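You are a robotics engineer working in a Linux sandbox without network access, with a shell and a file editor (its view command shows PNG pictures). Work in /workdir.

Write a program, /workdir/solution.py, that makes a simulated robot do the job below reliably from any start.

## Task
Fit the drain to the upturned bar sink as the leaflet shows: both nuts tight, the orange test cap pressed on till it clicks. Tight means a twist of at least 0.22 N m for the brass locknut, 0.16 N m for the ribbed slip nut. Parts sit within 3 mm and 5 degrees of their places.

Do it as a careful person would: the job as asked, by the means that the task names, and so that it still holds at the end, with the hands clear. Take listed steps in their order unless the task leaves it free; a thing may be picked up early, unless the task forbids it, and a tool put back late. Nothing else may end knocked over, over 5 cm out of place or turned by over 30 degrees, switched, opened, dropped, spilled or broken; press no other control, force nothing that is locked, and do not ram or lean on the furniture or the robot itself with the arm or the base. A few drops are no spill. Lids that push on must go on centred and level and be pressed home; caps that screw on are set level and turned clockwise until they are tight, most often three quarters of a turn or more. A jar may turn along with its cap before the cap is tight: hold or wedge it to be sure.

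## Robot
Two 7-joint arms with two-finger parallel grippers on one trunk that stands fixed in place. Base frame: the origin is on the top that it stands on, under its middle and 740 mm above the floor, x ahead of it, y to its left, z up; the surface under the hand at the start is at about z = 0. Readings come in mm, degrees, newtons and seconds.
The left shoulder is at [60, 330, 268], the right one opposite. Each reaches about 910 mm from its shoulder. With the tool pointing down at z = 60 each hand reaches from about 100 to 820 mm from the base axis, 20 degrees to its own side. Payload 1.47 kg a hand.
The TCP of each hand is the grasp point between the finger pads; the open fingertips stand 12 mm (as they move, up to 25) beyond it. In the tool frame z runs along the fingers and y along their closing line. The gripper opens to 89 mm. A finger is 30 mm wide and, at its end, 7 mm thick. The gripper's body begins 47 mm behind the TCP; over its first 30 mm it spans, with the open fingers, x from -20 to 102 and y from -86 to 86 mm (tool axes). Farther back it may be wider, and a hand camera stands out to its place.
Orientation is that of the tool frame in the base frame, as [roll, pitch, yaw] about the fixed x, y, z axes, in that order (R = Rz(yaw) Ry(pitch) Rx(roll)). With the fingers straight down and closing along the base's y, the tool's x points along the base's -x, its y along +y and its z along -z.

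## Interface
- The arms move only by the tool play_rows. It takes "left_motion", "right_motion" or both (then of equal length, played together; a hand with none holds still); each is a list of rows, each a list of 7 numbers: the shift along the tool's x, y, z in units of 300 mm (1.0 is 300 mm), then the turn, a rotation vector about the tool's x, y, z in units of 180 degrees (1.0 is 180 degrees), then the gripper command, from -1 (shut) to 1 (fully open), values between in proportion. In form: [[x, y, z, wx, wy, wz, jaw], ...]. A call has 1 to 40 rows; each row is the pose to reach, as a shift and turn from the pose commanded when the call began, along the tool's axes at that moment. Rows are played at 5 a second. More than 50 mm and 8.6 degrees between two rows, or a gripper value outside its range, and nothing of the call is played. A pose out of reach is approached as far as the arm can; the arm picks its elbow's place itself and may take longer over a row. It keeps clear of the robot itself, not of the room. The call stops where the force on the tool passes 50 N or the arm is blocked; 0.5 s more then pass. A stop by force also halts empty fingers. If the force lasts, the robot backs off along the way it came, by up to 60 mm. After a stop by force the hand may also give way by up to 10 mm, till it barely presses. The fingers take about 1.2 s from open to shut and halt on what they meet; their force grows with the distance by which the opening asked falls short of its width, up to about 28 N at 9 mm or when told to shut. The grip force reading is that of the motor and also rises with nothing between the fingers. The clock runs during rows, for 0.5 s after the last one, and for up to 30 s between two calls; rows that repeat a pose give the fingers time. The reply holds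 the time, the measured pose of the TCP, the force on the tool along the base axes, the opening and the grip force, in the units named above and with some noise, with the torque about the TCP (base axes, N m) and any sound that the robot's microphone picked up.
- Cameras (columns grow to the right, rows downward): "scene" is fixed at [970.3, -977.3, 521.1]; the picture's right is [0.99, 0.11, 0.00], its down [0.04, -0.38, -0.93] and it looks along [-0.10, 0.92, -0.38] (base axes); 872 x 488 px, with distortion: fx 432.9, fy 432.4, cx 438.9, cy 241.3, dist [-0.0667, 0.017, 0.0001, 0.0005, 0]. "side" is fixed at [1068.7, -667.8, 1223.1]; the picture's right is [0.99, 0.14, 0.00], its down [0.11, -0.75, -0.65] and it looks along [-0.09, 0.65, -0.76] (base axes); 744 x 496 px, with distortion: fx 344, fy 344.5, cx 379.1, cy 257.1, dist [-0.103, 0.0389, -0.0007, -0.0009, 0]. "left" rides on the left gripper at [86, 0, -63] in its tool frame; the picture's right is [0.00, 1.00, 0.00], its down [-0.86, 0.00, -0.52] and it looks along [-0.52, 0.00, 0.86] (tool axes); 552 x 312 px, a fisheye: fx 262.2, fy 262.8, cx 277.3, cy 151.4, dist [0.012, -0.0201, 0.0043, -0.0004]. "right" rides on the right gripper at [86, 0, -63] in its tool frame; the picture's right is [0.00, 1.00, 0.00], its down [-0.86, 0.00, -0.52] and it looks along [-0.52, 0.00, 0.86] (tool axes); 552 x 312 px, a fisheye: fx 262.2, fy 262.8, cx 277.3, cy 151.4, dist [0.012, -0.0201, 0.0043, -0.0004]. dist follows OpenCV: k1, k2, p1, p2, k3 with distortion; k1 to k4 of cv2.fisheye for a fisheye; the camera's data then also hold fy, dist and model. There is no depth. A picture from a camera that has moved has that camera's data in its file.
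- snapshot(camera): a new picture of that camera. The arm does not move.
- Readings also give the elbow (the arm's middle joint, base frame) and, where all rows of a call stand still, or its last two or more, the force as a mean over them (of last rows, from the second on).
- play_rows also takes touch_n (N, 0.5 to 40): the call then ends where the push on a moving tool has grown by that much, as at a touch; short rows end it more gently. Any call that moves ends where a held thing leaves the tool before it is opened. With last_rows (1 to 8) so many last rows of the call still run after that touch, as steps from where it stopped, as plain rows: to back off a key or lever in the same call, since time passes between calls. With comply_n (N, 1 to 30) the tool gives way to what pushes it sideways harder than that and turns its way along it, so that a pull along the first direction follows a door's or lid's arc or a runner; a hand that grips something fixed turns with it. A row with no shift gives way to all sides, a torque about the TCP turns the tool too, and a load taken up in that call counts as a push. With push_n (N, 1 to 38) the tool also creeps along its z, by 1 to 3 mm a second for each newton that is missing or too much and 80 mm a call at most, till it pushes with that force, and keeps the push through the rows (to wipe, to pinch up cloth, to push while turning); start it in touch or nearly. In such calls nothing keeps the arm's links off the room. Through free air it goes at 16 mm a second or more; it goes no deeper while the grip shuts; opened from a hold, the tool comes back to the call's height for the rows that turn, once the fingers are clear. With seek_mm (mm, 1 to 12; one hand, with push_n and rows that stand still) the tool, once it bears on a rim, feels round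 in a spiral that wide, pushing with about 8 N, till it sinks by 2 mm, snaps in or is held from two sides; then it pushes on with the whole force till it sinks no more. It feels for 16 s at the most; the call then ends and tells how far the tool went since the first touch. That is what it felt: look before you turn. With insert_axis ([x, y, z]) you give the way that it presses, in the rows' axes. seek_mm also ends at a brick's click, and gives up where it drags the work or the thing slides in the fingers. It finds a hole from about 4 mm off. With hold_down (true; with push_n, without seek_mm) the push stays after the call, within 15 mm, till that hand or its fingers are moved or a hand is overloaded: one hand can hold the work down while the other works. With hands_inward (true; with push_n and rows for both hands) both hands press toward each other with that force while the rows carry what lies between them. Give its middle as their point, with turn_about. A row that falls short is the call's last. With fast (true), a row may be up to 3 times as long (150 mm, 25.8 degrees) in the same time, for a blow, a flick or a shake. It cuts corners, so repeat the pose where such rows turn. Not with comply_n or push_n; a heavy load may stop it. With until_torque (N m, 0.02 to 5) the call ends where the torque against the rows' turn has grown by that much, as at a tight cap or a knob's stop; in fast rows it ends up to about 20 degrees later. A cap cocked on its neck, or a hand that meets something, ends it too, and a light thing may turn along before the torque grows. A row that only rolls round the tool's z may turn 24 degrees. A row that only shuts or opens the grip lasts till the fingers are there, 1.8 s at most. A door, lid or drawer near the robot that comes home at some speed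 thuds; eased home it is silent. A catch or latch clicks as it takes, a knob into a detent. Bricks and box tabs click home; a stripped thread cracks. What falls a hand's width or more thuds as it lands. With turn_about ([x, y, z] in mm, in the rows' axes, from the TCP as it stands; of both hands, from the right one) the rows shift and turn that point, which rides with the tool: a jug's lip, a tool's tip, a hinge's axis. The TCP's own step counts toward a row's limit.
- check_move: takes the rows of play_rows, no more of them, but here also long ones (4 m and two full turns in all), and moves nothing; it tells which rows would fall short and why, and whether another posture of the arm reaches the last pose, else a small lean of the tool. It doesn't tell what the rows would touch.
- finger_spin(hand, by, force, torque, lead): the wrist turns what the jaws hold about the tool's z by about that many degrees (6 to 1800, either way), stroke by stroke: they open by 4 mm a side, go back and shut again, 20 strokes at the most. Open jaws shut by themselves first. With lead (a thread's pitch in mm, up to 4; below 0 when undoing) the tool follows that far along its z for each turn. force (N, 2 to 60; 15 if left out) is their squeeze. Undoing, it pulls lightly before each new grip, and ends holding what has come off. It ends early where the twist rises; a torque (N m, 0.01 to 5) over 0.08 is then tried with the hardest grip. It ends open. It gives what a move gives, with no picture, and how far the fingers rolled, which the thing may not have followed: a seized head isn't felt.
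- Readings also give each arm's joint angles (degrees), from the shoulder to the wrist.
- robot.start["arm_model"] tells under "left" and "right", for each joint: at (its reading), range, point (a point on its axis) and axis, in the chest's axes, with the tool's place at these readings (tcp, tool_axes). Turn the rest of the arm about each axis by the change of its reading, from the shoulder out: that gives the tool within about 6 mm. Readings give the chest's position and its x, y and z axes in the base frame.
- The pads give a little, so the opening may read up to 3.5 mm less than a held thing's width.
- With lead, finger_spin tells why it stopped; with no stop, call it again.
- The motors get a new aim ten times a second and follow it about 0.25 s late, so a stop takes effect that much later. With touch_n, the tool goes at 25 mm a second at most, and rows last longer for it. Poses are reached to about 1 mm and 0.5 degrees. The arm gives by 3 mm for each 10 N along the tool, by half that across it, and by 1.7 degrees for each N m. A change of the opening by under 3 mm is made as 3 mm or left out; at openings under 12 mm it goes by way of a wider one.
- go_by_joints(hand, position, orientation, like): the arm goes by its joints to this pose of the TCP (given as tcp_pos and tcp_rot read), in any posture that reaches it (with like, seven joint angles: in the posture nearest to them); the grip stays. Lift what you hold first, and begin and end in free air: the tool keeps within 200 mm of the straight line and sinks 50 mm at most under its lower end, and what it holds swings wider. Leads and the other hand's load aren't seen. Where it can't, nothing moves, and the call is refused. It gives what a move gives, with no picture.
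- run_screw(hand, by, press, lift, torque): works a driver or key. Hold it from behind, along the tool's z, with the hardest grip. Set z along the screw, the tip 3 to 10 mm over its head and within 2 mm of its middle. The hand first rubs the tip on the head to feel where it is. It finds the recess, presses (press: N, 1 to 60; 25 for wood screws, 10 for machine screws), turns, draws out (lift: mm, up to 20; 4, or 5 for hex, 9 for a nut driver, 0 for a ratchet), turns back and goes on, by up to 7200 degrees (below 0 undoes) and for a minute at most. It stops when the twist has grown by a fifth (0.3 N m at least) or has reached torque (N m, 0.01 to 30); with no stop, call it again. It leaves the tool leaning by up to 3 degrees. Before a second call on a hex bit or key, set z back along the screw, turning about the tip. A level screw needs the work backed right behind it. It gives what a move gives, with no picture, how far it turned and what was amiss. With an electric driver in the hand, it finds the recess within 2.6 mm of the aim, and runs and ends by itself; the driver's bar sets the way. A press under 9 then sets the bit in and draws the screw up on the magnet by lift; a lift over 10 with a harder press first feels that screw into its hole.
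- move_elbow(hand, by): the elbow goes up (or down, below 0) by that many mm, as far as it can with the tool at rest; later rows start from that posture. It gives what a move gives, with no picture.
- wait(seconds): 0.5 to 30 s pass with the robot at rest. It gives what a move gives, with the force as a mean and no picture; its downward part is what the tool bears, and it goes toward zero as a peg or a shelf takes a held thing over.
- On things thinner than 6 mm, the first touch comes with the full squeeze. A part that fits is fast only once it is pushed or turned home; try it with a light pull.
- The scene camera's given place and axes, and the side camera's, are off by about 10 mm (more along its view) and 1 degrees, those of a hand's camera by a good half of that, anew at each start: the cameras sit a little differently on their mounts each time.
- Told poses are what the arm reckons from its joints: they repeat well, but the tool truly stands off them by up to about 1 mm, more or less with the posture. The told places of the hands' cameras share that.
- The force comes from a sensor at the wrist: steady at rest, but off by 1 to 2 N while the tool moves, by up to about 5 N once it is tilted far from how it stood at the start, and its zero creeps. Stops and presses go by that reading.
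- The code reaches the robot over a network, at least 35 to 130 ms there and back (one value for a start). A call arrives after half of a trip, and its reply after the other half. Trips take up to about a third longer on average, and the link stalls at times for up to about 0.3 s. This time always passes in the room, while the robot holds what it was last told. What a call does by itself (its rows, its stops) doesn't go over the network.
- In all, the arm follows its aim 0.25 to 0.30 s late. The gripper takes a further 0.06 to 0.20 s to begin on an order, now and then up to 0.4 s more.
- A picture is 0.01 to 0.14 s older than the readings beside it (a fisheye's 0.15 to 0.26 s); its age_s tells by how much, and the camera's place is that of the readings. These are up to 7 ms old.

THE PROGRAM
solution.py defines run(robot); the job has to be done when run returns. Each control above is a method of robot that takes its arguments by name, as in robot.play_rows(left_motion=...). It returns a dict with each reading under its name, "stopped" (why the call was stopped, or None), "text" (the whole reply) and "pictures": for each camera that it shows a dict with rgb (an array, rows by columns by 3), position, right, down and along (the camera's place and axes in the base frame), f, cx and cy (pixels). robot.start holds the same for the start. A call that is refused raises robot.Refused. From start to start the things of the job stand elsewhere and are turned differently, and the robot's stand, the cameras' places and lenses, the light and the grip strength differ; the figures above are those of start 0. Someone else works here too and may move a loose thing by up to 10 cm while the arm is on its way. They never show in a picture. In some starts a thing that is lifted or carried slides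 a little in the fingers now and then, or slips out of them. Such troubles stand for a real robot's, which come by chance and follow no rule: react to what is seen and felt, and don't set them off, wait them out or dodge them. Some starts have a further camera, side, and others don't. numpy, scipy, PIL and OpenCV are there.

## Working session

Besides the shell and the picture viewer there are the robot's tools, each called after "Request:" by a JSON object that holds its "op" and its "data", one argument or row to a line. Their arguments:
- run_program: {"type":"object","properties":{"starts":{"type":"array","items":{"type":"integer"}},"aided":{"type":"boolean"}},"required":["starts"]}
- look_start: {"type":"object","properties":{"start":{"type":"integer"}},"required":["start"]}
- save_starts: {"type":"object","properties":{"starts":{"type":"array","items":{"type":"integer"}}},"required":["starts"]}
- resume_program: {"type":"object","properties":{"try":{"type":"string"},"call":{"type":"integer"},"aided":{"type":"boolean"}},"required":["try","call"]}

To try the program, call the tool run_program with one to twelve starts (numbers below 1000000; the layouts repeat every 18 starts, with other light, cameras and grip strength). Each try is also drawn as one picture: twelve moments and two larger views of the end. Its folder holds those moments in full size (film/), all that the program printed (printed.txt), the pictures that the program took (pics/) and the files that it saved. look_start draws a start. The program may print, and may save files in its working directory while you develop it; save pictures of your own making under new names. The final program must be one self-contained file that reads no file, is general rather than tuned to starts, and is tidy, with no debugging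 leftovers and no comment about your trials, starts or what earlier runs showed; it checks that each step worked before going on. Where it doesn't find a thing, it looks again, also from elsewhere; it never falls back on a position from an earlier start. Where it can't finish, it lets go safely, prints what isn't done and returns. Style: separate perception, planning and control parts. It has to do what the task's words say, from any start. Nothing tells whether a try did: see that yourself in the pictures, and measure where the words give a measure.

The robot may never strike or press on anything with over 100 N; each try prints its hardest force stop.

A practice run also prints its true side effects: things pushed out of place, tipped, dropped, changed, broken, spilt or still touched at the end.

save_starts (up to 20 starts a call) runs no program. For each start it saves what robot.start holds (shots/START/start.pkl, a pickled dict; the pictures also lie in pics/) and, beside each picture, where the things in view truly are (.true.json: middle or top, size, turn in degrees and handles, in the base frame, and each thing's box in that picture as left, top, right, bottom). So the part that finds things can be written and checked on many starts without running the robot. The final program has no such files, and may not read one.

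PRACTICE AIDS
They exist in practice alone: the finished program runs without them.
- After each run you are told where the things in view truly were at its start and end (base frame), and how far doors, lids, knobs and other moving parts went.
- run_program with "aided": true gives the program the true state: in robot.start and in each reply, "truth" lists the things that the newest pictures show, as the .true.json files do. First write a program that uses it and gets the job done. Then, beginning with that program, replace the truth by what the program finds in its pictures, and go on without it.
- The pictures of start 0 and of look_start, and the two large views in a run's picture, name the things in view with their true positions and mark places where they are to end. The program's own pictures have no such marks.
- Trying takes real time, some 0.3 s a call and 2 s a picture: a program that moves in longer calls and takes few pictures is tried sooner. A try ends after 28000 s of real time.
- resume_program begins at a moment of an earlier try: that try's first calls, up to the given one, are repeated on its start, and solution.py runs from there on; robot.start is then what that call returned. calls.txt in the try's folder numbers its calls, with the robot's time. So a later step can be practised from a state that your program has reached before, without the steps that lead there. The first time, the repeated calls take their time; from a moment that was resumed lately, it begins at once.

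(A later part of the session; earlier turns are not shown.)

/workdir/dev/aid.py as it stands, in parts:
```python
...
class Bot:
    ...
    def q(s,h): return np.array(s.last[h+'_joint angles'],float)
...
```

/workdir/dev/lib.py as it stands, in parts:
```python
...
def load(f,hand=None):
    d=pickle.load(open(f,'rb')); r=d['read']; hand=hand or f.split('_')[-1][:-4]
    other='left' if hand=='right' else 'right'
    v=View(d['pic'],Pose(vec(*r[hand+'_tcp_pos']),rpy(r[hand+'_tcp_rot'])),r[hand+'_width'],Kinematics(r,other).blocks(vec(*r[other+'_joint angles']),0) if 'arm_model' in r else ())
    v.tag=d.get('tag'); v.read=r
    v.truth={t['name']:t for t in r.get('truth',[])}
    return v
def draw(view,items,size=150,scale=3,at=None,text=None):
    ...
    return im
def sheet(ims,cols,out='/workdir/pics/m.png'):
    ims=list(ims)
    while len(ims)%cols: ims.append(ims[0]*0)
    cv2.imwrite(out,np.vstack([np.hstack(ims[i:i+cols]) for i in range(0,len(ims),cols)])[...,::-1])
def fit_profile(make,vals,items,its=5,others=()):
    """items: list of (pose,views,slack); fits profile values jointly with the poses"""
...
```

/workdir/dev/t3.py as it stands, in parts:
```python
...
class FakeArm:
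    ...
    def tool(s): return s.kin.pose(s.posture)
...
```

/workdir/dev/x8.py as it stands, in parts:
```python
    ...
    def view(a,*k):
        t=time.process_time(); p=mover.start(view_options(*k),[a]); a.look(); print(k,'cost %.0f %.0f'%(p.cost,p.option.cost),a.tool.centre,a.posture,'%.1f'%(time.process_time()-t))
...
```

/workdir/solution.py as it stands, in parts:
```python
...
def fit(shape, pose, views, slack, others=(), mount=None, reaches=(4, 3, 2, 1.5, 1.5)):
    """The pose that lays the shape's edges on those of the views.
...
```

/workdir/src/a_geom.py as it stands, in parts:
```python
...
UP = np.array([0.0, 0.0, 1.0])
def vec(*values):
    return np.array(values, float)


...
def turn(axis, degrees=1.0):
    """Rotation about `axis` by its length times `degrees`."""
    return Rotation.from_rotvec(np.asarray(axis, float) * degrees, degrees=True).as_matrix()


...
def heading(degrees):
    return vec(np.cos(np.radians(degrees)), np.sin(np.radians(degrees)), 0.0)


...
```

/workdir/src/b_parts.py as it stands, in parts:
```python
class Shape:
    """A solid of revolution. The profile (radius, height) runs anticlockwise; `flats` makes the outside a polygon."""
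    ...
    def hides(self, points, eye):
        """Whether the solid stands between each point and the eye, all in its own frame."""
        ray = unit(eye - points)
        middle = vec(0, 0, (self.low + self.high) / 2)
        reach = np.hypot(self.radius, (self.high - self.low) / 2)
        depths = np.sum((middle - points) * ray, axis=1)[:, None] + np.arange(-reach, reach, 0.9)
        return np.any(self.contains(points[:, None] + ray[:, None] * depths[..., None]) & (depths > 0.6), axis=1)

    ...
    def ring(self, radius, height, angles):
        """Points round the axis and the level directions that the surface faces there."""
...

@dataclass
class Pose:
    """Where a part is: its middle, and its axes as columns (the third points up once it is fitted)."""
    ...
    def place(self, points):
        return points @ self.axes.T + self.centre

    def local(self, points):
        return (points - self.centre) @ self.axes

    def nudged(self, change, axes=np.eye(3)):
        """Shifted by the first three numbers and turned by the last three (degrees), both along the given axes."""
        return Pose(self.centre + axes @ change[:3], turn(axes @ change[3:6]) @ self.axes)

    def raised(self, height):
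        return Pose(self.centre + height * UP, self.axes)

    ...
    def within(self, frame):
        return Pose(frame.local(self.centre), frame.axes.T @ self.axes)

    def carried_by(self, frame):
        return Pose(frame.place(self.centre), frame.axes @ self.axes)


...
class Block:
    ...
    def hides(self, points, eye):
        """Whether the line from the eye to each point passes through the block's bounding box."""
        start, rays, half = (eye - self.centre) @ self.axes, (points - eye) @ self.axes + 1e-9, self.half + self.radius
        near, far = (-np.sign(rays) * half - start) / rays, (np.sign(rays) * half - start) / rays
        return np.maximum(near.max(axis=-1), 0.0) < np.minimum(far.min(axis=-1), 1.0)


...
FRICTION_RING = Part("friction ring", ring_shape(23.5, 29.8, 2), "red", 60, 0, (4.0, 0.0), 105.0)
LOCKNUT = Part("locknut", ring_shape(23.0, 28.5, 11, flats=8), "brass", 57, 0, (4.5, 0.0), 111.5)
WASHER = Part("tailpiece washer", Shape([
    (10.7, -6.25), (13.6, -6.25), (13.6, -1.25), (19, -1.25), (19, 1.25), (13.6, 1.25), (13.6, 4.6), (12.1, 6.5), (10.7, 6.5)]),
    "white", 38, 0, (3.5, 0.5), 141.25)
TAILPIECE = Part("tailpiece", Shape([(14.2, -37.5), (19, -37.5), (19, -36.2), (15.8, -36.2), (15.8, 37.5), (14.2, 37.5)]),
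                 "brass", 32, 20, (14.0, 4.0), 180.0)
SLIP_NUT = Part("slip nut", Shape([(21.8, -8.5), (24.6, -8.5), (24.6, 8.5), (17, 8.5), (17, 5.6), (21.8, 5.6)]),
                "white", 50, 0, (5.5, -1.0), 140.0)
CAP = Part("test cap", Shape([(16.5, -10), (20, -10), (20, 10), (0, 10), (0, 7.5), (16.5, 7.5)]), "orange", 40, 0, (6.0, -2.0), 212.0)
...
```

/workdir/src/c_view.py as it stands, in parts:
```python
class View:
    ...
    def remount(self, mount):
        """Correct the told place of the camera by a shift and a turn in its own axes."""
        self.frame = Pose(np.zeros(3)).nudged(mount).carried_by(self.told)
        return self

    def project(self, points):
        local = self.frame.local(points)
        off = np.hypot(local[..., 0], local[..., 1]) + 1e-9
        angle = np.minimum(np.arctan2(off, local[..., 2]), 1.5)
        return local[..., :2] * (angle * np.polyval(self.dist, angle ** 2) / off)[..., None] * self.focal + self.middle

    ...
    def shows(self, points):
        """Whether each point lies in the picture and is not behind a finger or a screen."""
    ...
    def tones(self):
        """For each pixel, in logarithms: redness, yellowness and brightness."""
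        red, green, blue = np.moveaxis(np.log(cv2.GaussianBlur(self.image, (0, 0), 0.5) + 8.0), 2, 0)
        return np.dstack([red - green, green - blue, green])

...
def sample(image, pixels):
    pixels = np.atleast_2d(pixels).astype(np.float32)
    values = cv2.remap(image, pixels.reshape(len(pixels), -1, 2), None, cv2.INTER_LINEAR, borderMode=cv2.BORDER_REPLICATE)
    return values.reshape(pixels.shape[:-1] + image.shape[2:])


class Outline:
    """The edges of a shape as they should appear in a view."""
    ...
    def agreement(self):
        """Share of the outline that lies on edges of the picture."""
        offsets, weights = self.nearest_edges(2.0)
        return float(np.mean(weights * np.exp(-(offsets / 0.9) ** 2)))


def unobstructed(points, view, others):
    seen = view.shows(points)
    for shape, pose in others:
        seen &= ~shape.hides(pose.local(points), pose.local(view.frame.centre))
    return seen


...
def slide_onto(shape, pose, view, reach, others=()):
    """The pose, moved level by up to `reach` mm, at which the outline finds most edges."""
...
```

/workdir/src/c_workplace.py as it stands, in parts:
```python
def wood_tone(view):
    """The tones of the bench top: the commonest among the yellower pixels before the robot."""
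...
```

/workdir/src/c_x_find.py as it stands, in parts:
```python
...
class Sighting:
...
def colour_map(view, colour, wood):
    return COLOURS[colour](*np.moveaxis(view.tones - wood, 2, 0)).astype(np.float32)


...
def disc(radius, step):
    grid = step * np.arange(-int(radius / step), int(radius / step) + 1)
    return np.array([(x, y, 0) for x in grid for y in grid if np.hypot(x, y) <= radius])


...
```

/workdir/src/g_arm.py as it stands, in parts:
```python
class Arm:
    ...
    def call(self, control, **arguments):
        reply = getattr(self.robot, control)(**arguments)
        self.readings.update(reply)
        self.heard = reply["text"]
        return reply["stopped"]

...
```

```bash
cd /workdir; cat > dev/mq.py <<'E'
import glob,pickle,cv2,numpy as np,sys
# usage: mq.py run:idx,idx run:idx ...   (run = 018 or 022_start3)
ims=[]; full='-f' in sys.argv
for a in sys.argv[1:]:
    if a=='-f': continue
    run,idx=a.split(':')
    for i in idx.split(','):
        f=glob.glob(f'/workdir/runs/{run if "_" in run else run+"*"}/p_{int(i):03d}_*.pkl')[0]; d=pickle.load(open(f,'rb')); im=d['pic']['rgb']
        ims.append(cv2.putText((im if full else im[:,80:472]).copy(),f'{run}:{i} {d.get("tag","")}',(5,16),0,0.5,(255,255,0),1))
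n=3 if full else 4
while len(ims)%n: ims.append(ims[0]*0)
cv2.imwrite('/workdir/pics/m.png',np.vstack([np.hstack(ims[i:i+n]) for i in range(0,len(ims),n)])[...,::-1])
E
python dev/mq.py 011:1,2,4,5 018:3,9,19,25 018:35 019:5 020:15,13
```

```text
(no output)
```

View /workdir/pics/m.png

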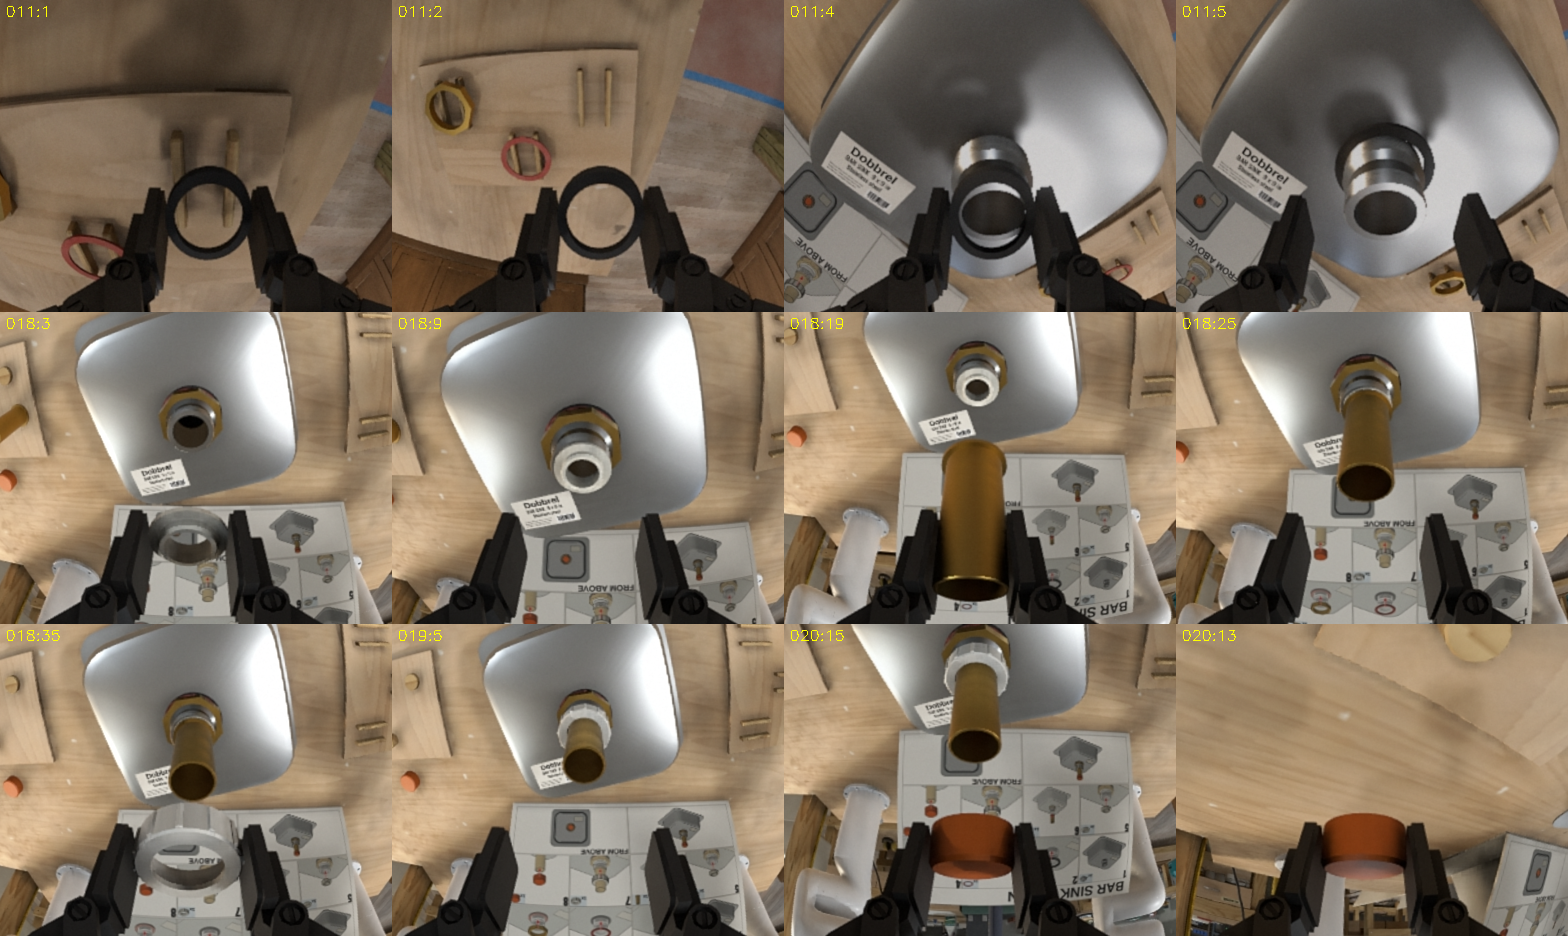

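```bash
cd /workdir; cat > src/c_y_close.py <<'E'


def rail_bearing(view, ring):
    """The way the rails run under a ring: that of the stripes seen through its hole."""
    points = ring.centre + disc(19.0, 0.7)
    points = points[view.shows(points)]
    light = sample(view.tones[..., 2], view.project(points))[0]

    def striping(angle):
        bins = np.round((points - ring.centre) @ heading(angle + 90) + 20).astype(int)
        return np.sum(np.bincount(bins, light - light.mean()) ** 2 / np.maximum(np.bincount(bins), 1))

    return max(range(180), key=striping)


def likeness(part, pose, view, colours, others=()):
    """A sighting scored by how much of the part shows its colour, plus the agreement of its edges."""
    surface = pose.place(part.shape.surface(pose.local(view.frame.centre)))
    surface = surface[unobstructed(surface, view, others)]
    outline = Outline(part.shape, pose, view, others)
    if len(surface) < 3 or len(outline.points) < 9:
        return Sighting(pose, 0.0)
    return Sighting(pose, float(sample(colours, view.project(surface)).mean()) + outline.agreement())


def best_fit(part, view, starts, slack, axes=np.eye(3), others=(), loyalty=0.05):
    """The best fit from several starting poses; the first of them wins by `loyalty` in a close call."""
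    colours = colour_map(view, part.colour, wood_tone(view))
    rough = [likeness(part, fit(part.shape, pose, [view], slack, others, axes, reaches=(5, 3)), view, colours, others) for pose in starts[1:]]
    starts = starts[:1] + [sighting.pose for sighting in sorted(rough, key=lambda sighting: -sighting.score)[:3]]
    found = [likeness(part, fit(part.shape, pose, [view], slack, others, axes), view, colours, others) for pose in starts]
    best = max(found, key=lambda sighting: sighting.score)
    return found[0] if found[0].score > best.score - loyalty else best


def sight_held(part, view, held):
    """The part between the fingers, in the tool frame. It may have slid along the pads or swung between them."""
    pose, axes = held.carried_by(view.tool), view.tool.axes
    slides = [(0, 0, 0), *((x, z, 0) for x in (-6, -3, 0, 3, 6) for z in (-3, 0, 3, 7) if x or z), *((0, 0, a) for a in (-20, -10, 10, 20))]
    starts = [pose.nudged(vec(x, 0, z, 0, angle, 0), axes) for x, z, angle in slides]
    found = best_fit(part, view, starts, (2, 0.2, 1, 0.3, 3, 0.3), axes)
    return Sighting(found.pose.within(view.tool), found.score)


def sight_stack(view, cell, others=()):
    """The sink's place from the spigot and all that is on it, and how well the picture bears it out."""
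    stack = Assembly([(shape, pose.within(cell.sink)) for shape, pose in cell.stack()])
    starts = [cell.sink, slide_onto(stack, cell.sink, view, 12, others)]
    poses = [fit(stack, pose, [view], (3, 3, 0.01, 0.01, 0.01, 0.01), others, reaches=(3, 2, 1.5)) for pose in starts]
    outlines = [Outline(stack, pose, view, others) for pose in poses]
    found = [Sighting(pose, outline.agreement() if len(outline.points) > 30 else 0.0) for pose, outline in zip(poses, outlines)]
    return found[0] if found[0].score > found[1].score - 0.03 else found[1]


def sight_on_stack(part, view, cell, expected, rises):
    """The part on the spigot: where it is expected, or hung up higher by one of the rises."""
    others = [(shape, pose) for shape, pose in cell.stack() if shape is not part.shape]
    starts = [expected] + [expected.raised(rise) for rise in rises]
    starts += [expected.nudged(vec(0, 0, rises[0], *(12 * heading(angle)))) for angle in range(0, 360, 60)]
    return best_fit(part, view, starts, (0.7, 0.7, 2, 1.5, 1.5, 5), others=others)
E
python - <<'E'
import re
p='/workdir/src/b_parts.py'; s=open(p).read()
s=s.replace('''@dataclass
class Block:''','''class Assembly:
    """Shapes that move as one, each with its pose in the assembly's frame."""

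    def __init__(self, members):
        self.members = members

    def edges(self, eye):
        found = []
        for shape, pose in self.members:
            points, tangents, outward = shape.edges(pose.local(eye))
            points = pose.place(points)
            hidden = [other.hides(at.local(points), at.local(eye)) for other, at in self.members if other is not shape]
            seen = ~np.any([np.zeros(len(points)), *hidden], axis=0)
            found.append((points[seen], tangents[seen] @ pose.axes.T, outward[seen] @ pose.axes.T))
        return tuple(np.vstack(column) for column in zip(*found))


@dataclass
class Block:''')
open(p,'w').write(s)
E
cat > dev/f6.py <<'E'
exec(open('/workdir/dev/lib.py').read()); exec(open('/workdir/dev/aid2.py').read())
M={'right':vec(-5.2,1.2,-8.0,0.05,0.08,0.03),'left':vec(4.1,-5.2,-6.9,-0.13,0.28,0.02)}
def L(run,i):
    f=glob.glob(f'runs/{run}*/p_{i:03d}_*.pkl')[0]; v=load(f); v.screens=[]; return v.remount(M[f.split('_')[-1][:-4]])
ims=[]
for run,i,part,h in (('017',9,WASHER,20.4),('018',3,WASHER,20.4),('018',4,WASHER,20.4),('018',17,TAILPIECE,29),('018',19,TAILPIECE,29),('018',33,SLIP_NUT,17),('018',35,SLIP_NUT,17),('018',36,SLIP_NUT,17),('020',13,CAP,18),('020',15,CAP,18),('012',1,FRICTION_RING,17),('012',4,LOCKNUT,16)):
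    v=L(run,i); ax=np.diag([1.,-1,-1]); 
    if part is CAP: ax=turn((0,-24,0))@ax
    if part is LOCKNUT: ax=ax@turn(UP,22.5)
    t=time.time(); r=sight_held(part,v,Pose(vec(0,0,h),ax)); t=time.time()-t
    r2=sight_held(part,v,Pose(vec(4,0,h-5),turn((0,8,0))@ax))
    print(run,i,part.name,'%.2f'%r.score,r.pose.centre,r.pose.axis*57,'|','%.2f'%r2.score,r2.pose.centre,r2.pose.axis*57,'%.1fs'%t,wood_tone(v)*10)
    ims.append(draw(v,[(part.shape,r.pose.carried_by(v.tool))],180,2))
sheet(ims,4)
for run,i in (('010',1),('011',2)):
    v=L(run,i); print([rail_bearing(v,Pose(vec(*c))) for c in ((609,-223,23),(544,-308,22),(452,-255,27))][(run=='011'):])
E
python dev/f6.py
```

```text
017 9 tailpiece washer 1.35 [-0.2 -0.  19.4] [  2.2  -0.  -57. ] | 1.33 [ 2.1  0.2 17.2] [  1.2  -0.  -57. ] 0.2s [ 1.5  2.2 51.3]
018 3 tailpiece washer 1.24 [ 0.3  0.1 19.3] [  2.1  -0.  -57. ] | 1.20 [-2.1  0.1 20.3] [ -2.3  -0.1 -57. ] 0.2s [ 1.5  2.2 50.7]
018 4 tailpiece washer 1.25 [ 0.3  0.  19.2] [  2.4  -0.  -56.9] | 1.26 [ 1.9  0.2 17.6] [  1.5   0.  -57. ] 0.2s [ 1.5  2.2 50.4]
018 17 tailpiece 1.46 [ 3.5  0.5 28. ] [-17.9  -0.5 -54.1] | 1.59 [ 7.   0.8 26.3] [-11.1  -0.3 -55.9] 0.3s [ 1.5  2.1 51.6]
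018 19 tailpiece 1.47 [ 5.9  0.3 27.7] [-11.9  -0.3 -55.7] | 1.53 [ 6.7  0.5 26.8] [-11.3  -0.4 -55.9] 0.3s [ 1.6  2.3 50.7]
018 33 slip nut 1.55 [-2.7  0.3 18.3] [  0.1  -0.1 -57. ] | 1.54 [-2.   0.4 17.6] [ -0.3  -0.2 -57. ] 0.2s [ 1.5  2.2 50.6]
018 35 slip nut 1.55 [-1.6  0.2 17.4] [ -0.3  -0.  -57. ] | 1.44 [ 1.2  0.1 15.2] [ -1.6  -0.1 -57. ] 0.2s [ 1.5  2.2 50.9]
018 36 slip nut 1.58 [-2.4  0.5 18.1] [  0.2  -0.1 -57. ] | 1.58 [-1.8  0.5 17.7] [ -0.1  -0.1 -57. ] 0.2s [ 1.5  2.2 49.4]
020 13 test cap 0.98 [ 3.7  0.2 20.7] [ 22.5   0.  -52.4] | 0.85 [ 7.2  0.  20.1] [ 12.9   0.  -55.5] 0.2s [ 1.6  2.4 50.2]
020 15 test cap 1.22 [ 2.7  0.1 20.9] [ 22.5   0.  -52.4] | 1.11 [ 3.7  0.2 20. ] [ 17.    0.  -54.4] 0.2s [ 1.5  2.2 50.6]
012 1 friction ring 1.70 [-0.8 -0.6 17. ] [  0.   -0.1 -57. ] | 1.70 [-0.7 -0.6 17. ] [ -0.  -0. -57.] 0.1s [ 1.6  2.  47.8]
012 4 locknut 1.79 [-1.5 -0.4 17.8] [  1.1  -0.1 -57. ] | 1.79 [-1.3 -0.4 17.6] [  0.9  -0.1 -57. ] 0.1s [ 1.6  2.  47.9]Traceback (most recent call last):
  File "/workdir/dev/f6.py", line 16, in <module>
    v=L(run,i); print([rail_bearing(v,Pose(vec(*c))) for c in ((609,-223,23),(544,-308,22),(452,-255,27))][(run=='011'):])
                       ~~~~~~~~~~~~^^^^^^^^^^^^^^^^^
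  File "/workdir/src/c_y_close.py", line 13, in rail_bearing
    return max(range(180), key=striping)
  File "/workdir/src/c_y_close.py", line 11, in striping
    return np.sum(np.bincount(bins, light - light.mean()) ** 2 / np.maximum(np.bincount(bins), 1))
                  ~~~~~~~~~~~^^^^^^^^^^^^^^^^^^^^^^^^^^^^
ValueError: object of too small depth for desired array
```

View /workdir/pics/m.png

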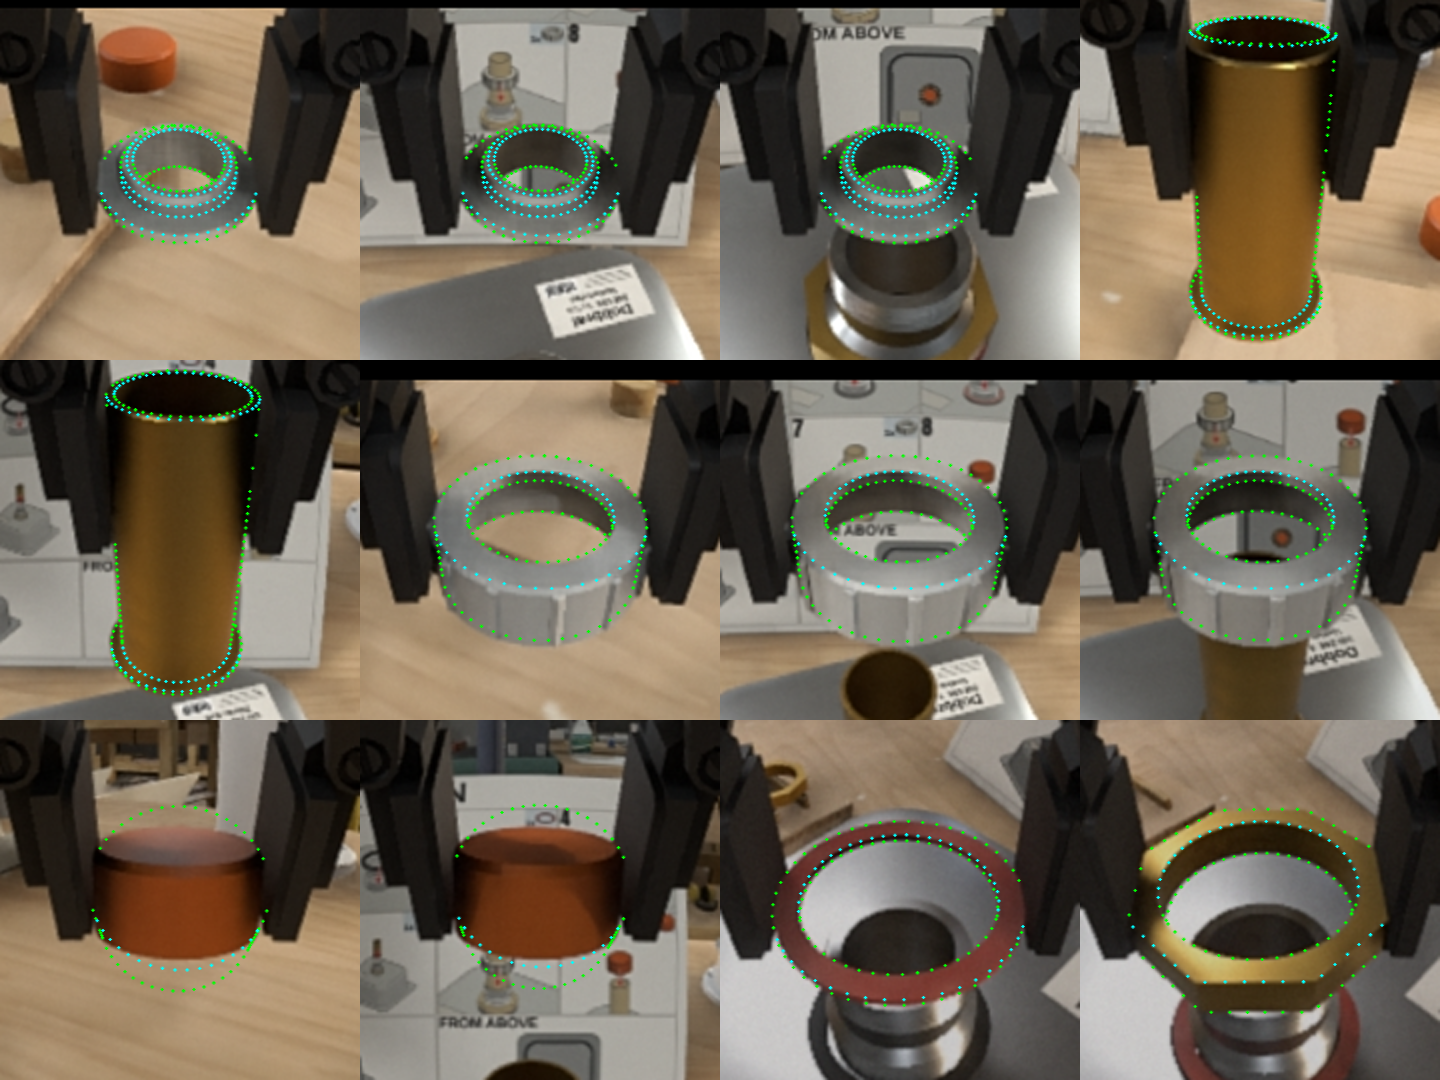

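```bash
cd /workdir; sed -i 's/light = sample(view.tones\[..., 2\], view.project(points))\[0\]/light = sample(view.tones, view.project(points))[:, 2]/' src/c_y_close.py
cat > dev/f7.py <<'E'
exec(open('/workdir/dev/f6.py').read().split('ims=[]')[0])
V=[L('020',i) for i in (8,9,10)]; W=[L('020',11)]
po=Pose(vec(346,393,10)); po=fit(CAP.shape,slide_onto(CAP.shape,po,V[0],8),V,(5,5,.01,.01,.01,.01)); print(po.centre)
mk=lambda r,h,c,d:Shape([(16.5,-10),(r,-10),(r,h-d),(r-c,h),(0,h),(0,7.5),(16.5,7.5)])
vals,ps=fit_profile(mk,[19.5,10,1.2,1.2],[(po,V,(5,5,.01,.01,.01,.01)),(po,W,(5,5,.01,.01,.01,.01))],8); print(vals,[p.centre for p in ps])
ims=[draw(v,[(mk(*vals),ps[v in W])],120,3) for v in V+W]
for part,run,idx,c in ((WASHER,'017',(4,5,6,7),(474,485,6.25)),(SLIP_NUT,'018',(28,29,30,31),(633,443,8.5)),(TAILPIECE,'018',(12,13,14,15),(472,310,46.5))):
    V=[L(run,i) for i in idx]; po=slide_onto(part.shape,Pose(vec(*c)),V[0],8)
    for v in V:
        p=fit(part.shape,po,[v],(5,5,.01,.01,.01,.01)); q=fit(part.shape,p,[v],(5,5,5,.01,.01,.01),reaches=(2,1.5,1.5,1.5,1.5)); print(part.name,p.centre,q.centre,p.within(v.tool).centre); ims.append(draw(v,[(part.shape,p)],120 if part is not TAILPIECE else 180,3 if part is not TAILPIECE else 2))
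sheet(ims,4)
for run,i in (('010',1),('011',2)):
    v=L(run,i); print([rail_bearing(v,Pose(vec(*c))) for c in ((609,-223,23),(544,-308,22),(452,-255,27))[(run=='011'):]])
E
python dev/f7.py
```

```text
[346.8 393.5  10. ]
[20.  11.1  1.6  2.4] [array([346.6, 393.3,  10. ]), array([345.4, 391.6,  10. ])]
tailpiece washer [474.2 484.3   6.3] [475.4 484.8   8.6] [  0.2   0.8 135.2]
tailpiece washer [473.6 484.8   6.3] [476.3 485.8  10. ] [-0.2 -0.1 70.5]
tailpiece washer [473.8 484.6   6.3] [474.1 484.7   6.5] [-0.1  0.2 20.2]
tailpiece washer [473.9 484.5   6.3] [474.1 484.6   6.4] [-0.   0.3 20.2]
slip nut [633.2 443.3   8.5] [632.8 443.    7.6] [  0.8  -0.  132.4]
slip nut [632.3 443.2   8.5] [631.9 443.    7.9] [-0.3 -0.4 67.6]
slip nut [631.  442.9   8.5] [631.5 443.2   8.9] [-2.2 -0.4 17.8]
slip nut [631.5 442.1   8.5] [631.9 442.3   8.8] [-2.2  0.5 17.9]
tailpiece [473.1 309.4  46.5] [474.3 309.7  49.2] [  5.4   0.9 145.2]
tailpiece [472.6 309.6  46.5] [473.7 310.   48.1] [ 4.1 -0.3 80.3]
tailpiece [473.6 310.3  46.5] [474.9 310.6  48.3] [ 6.3  0.6 29.7]
tailpiece [473.6 310.3  46.5] [474.7 310.5  48.1] [ 6.2  0.5 29.7]
[101, 102, 101]
[102, 100]
```

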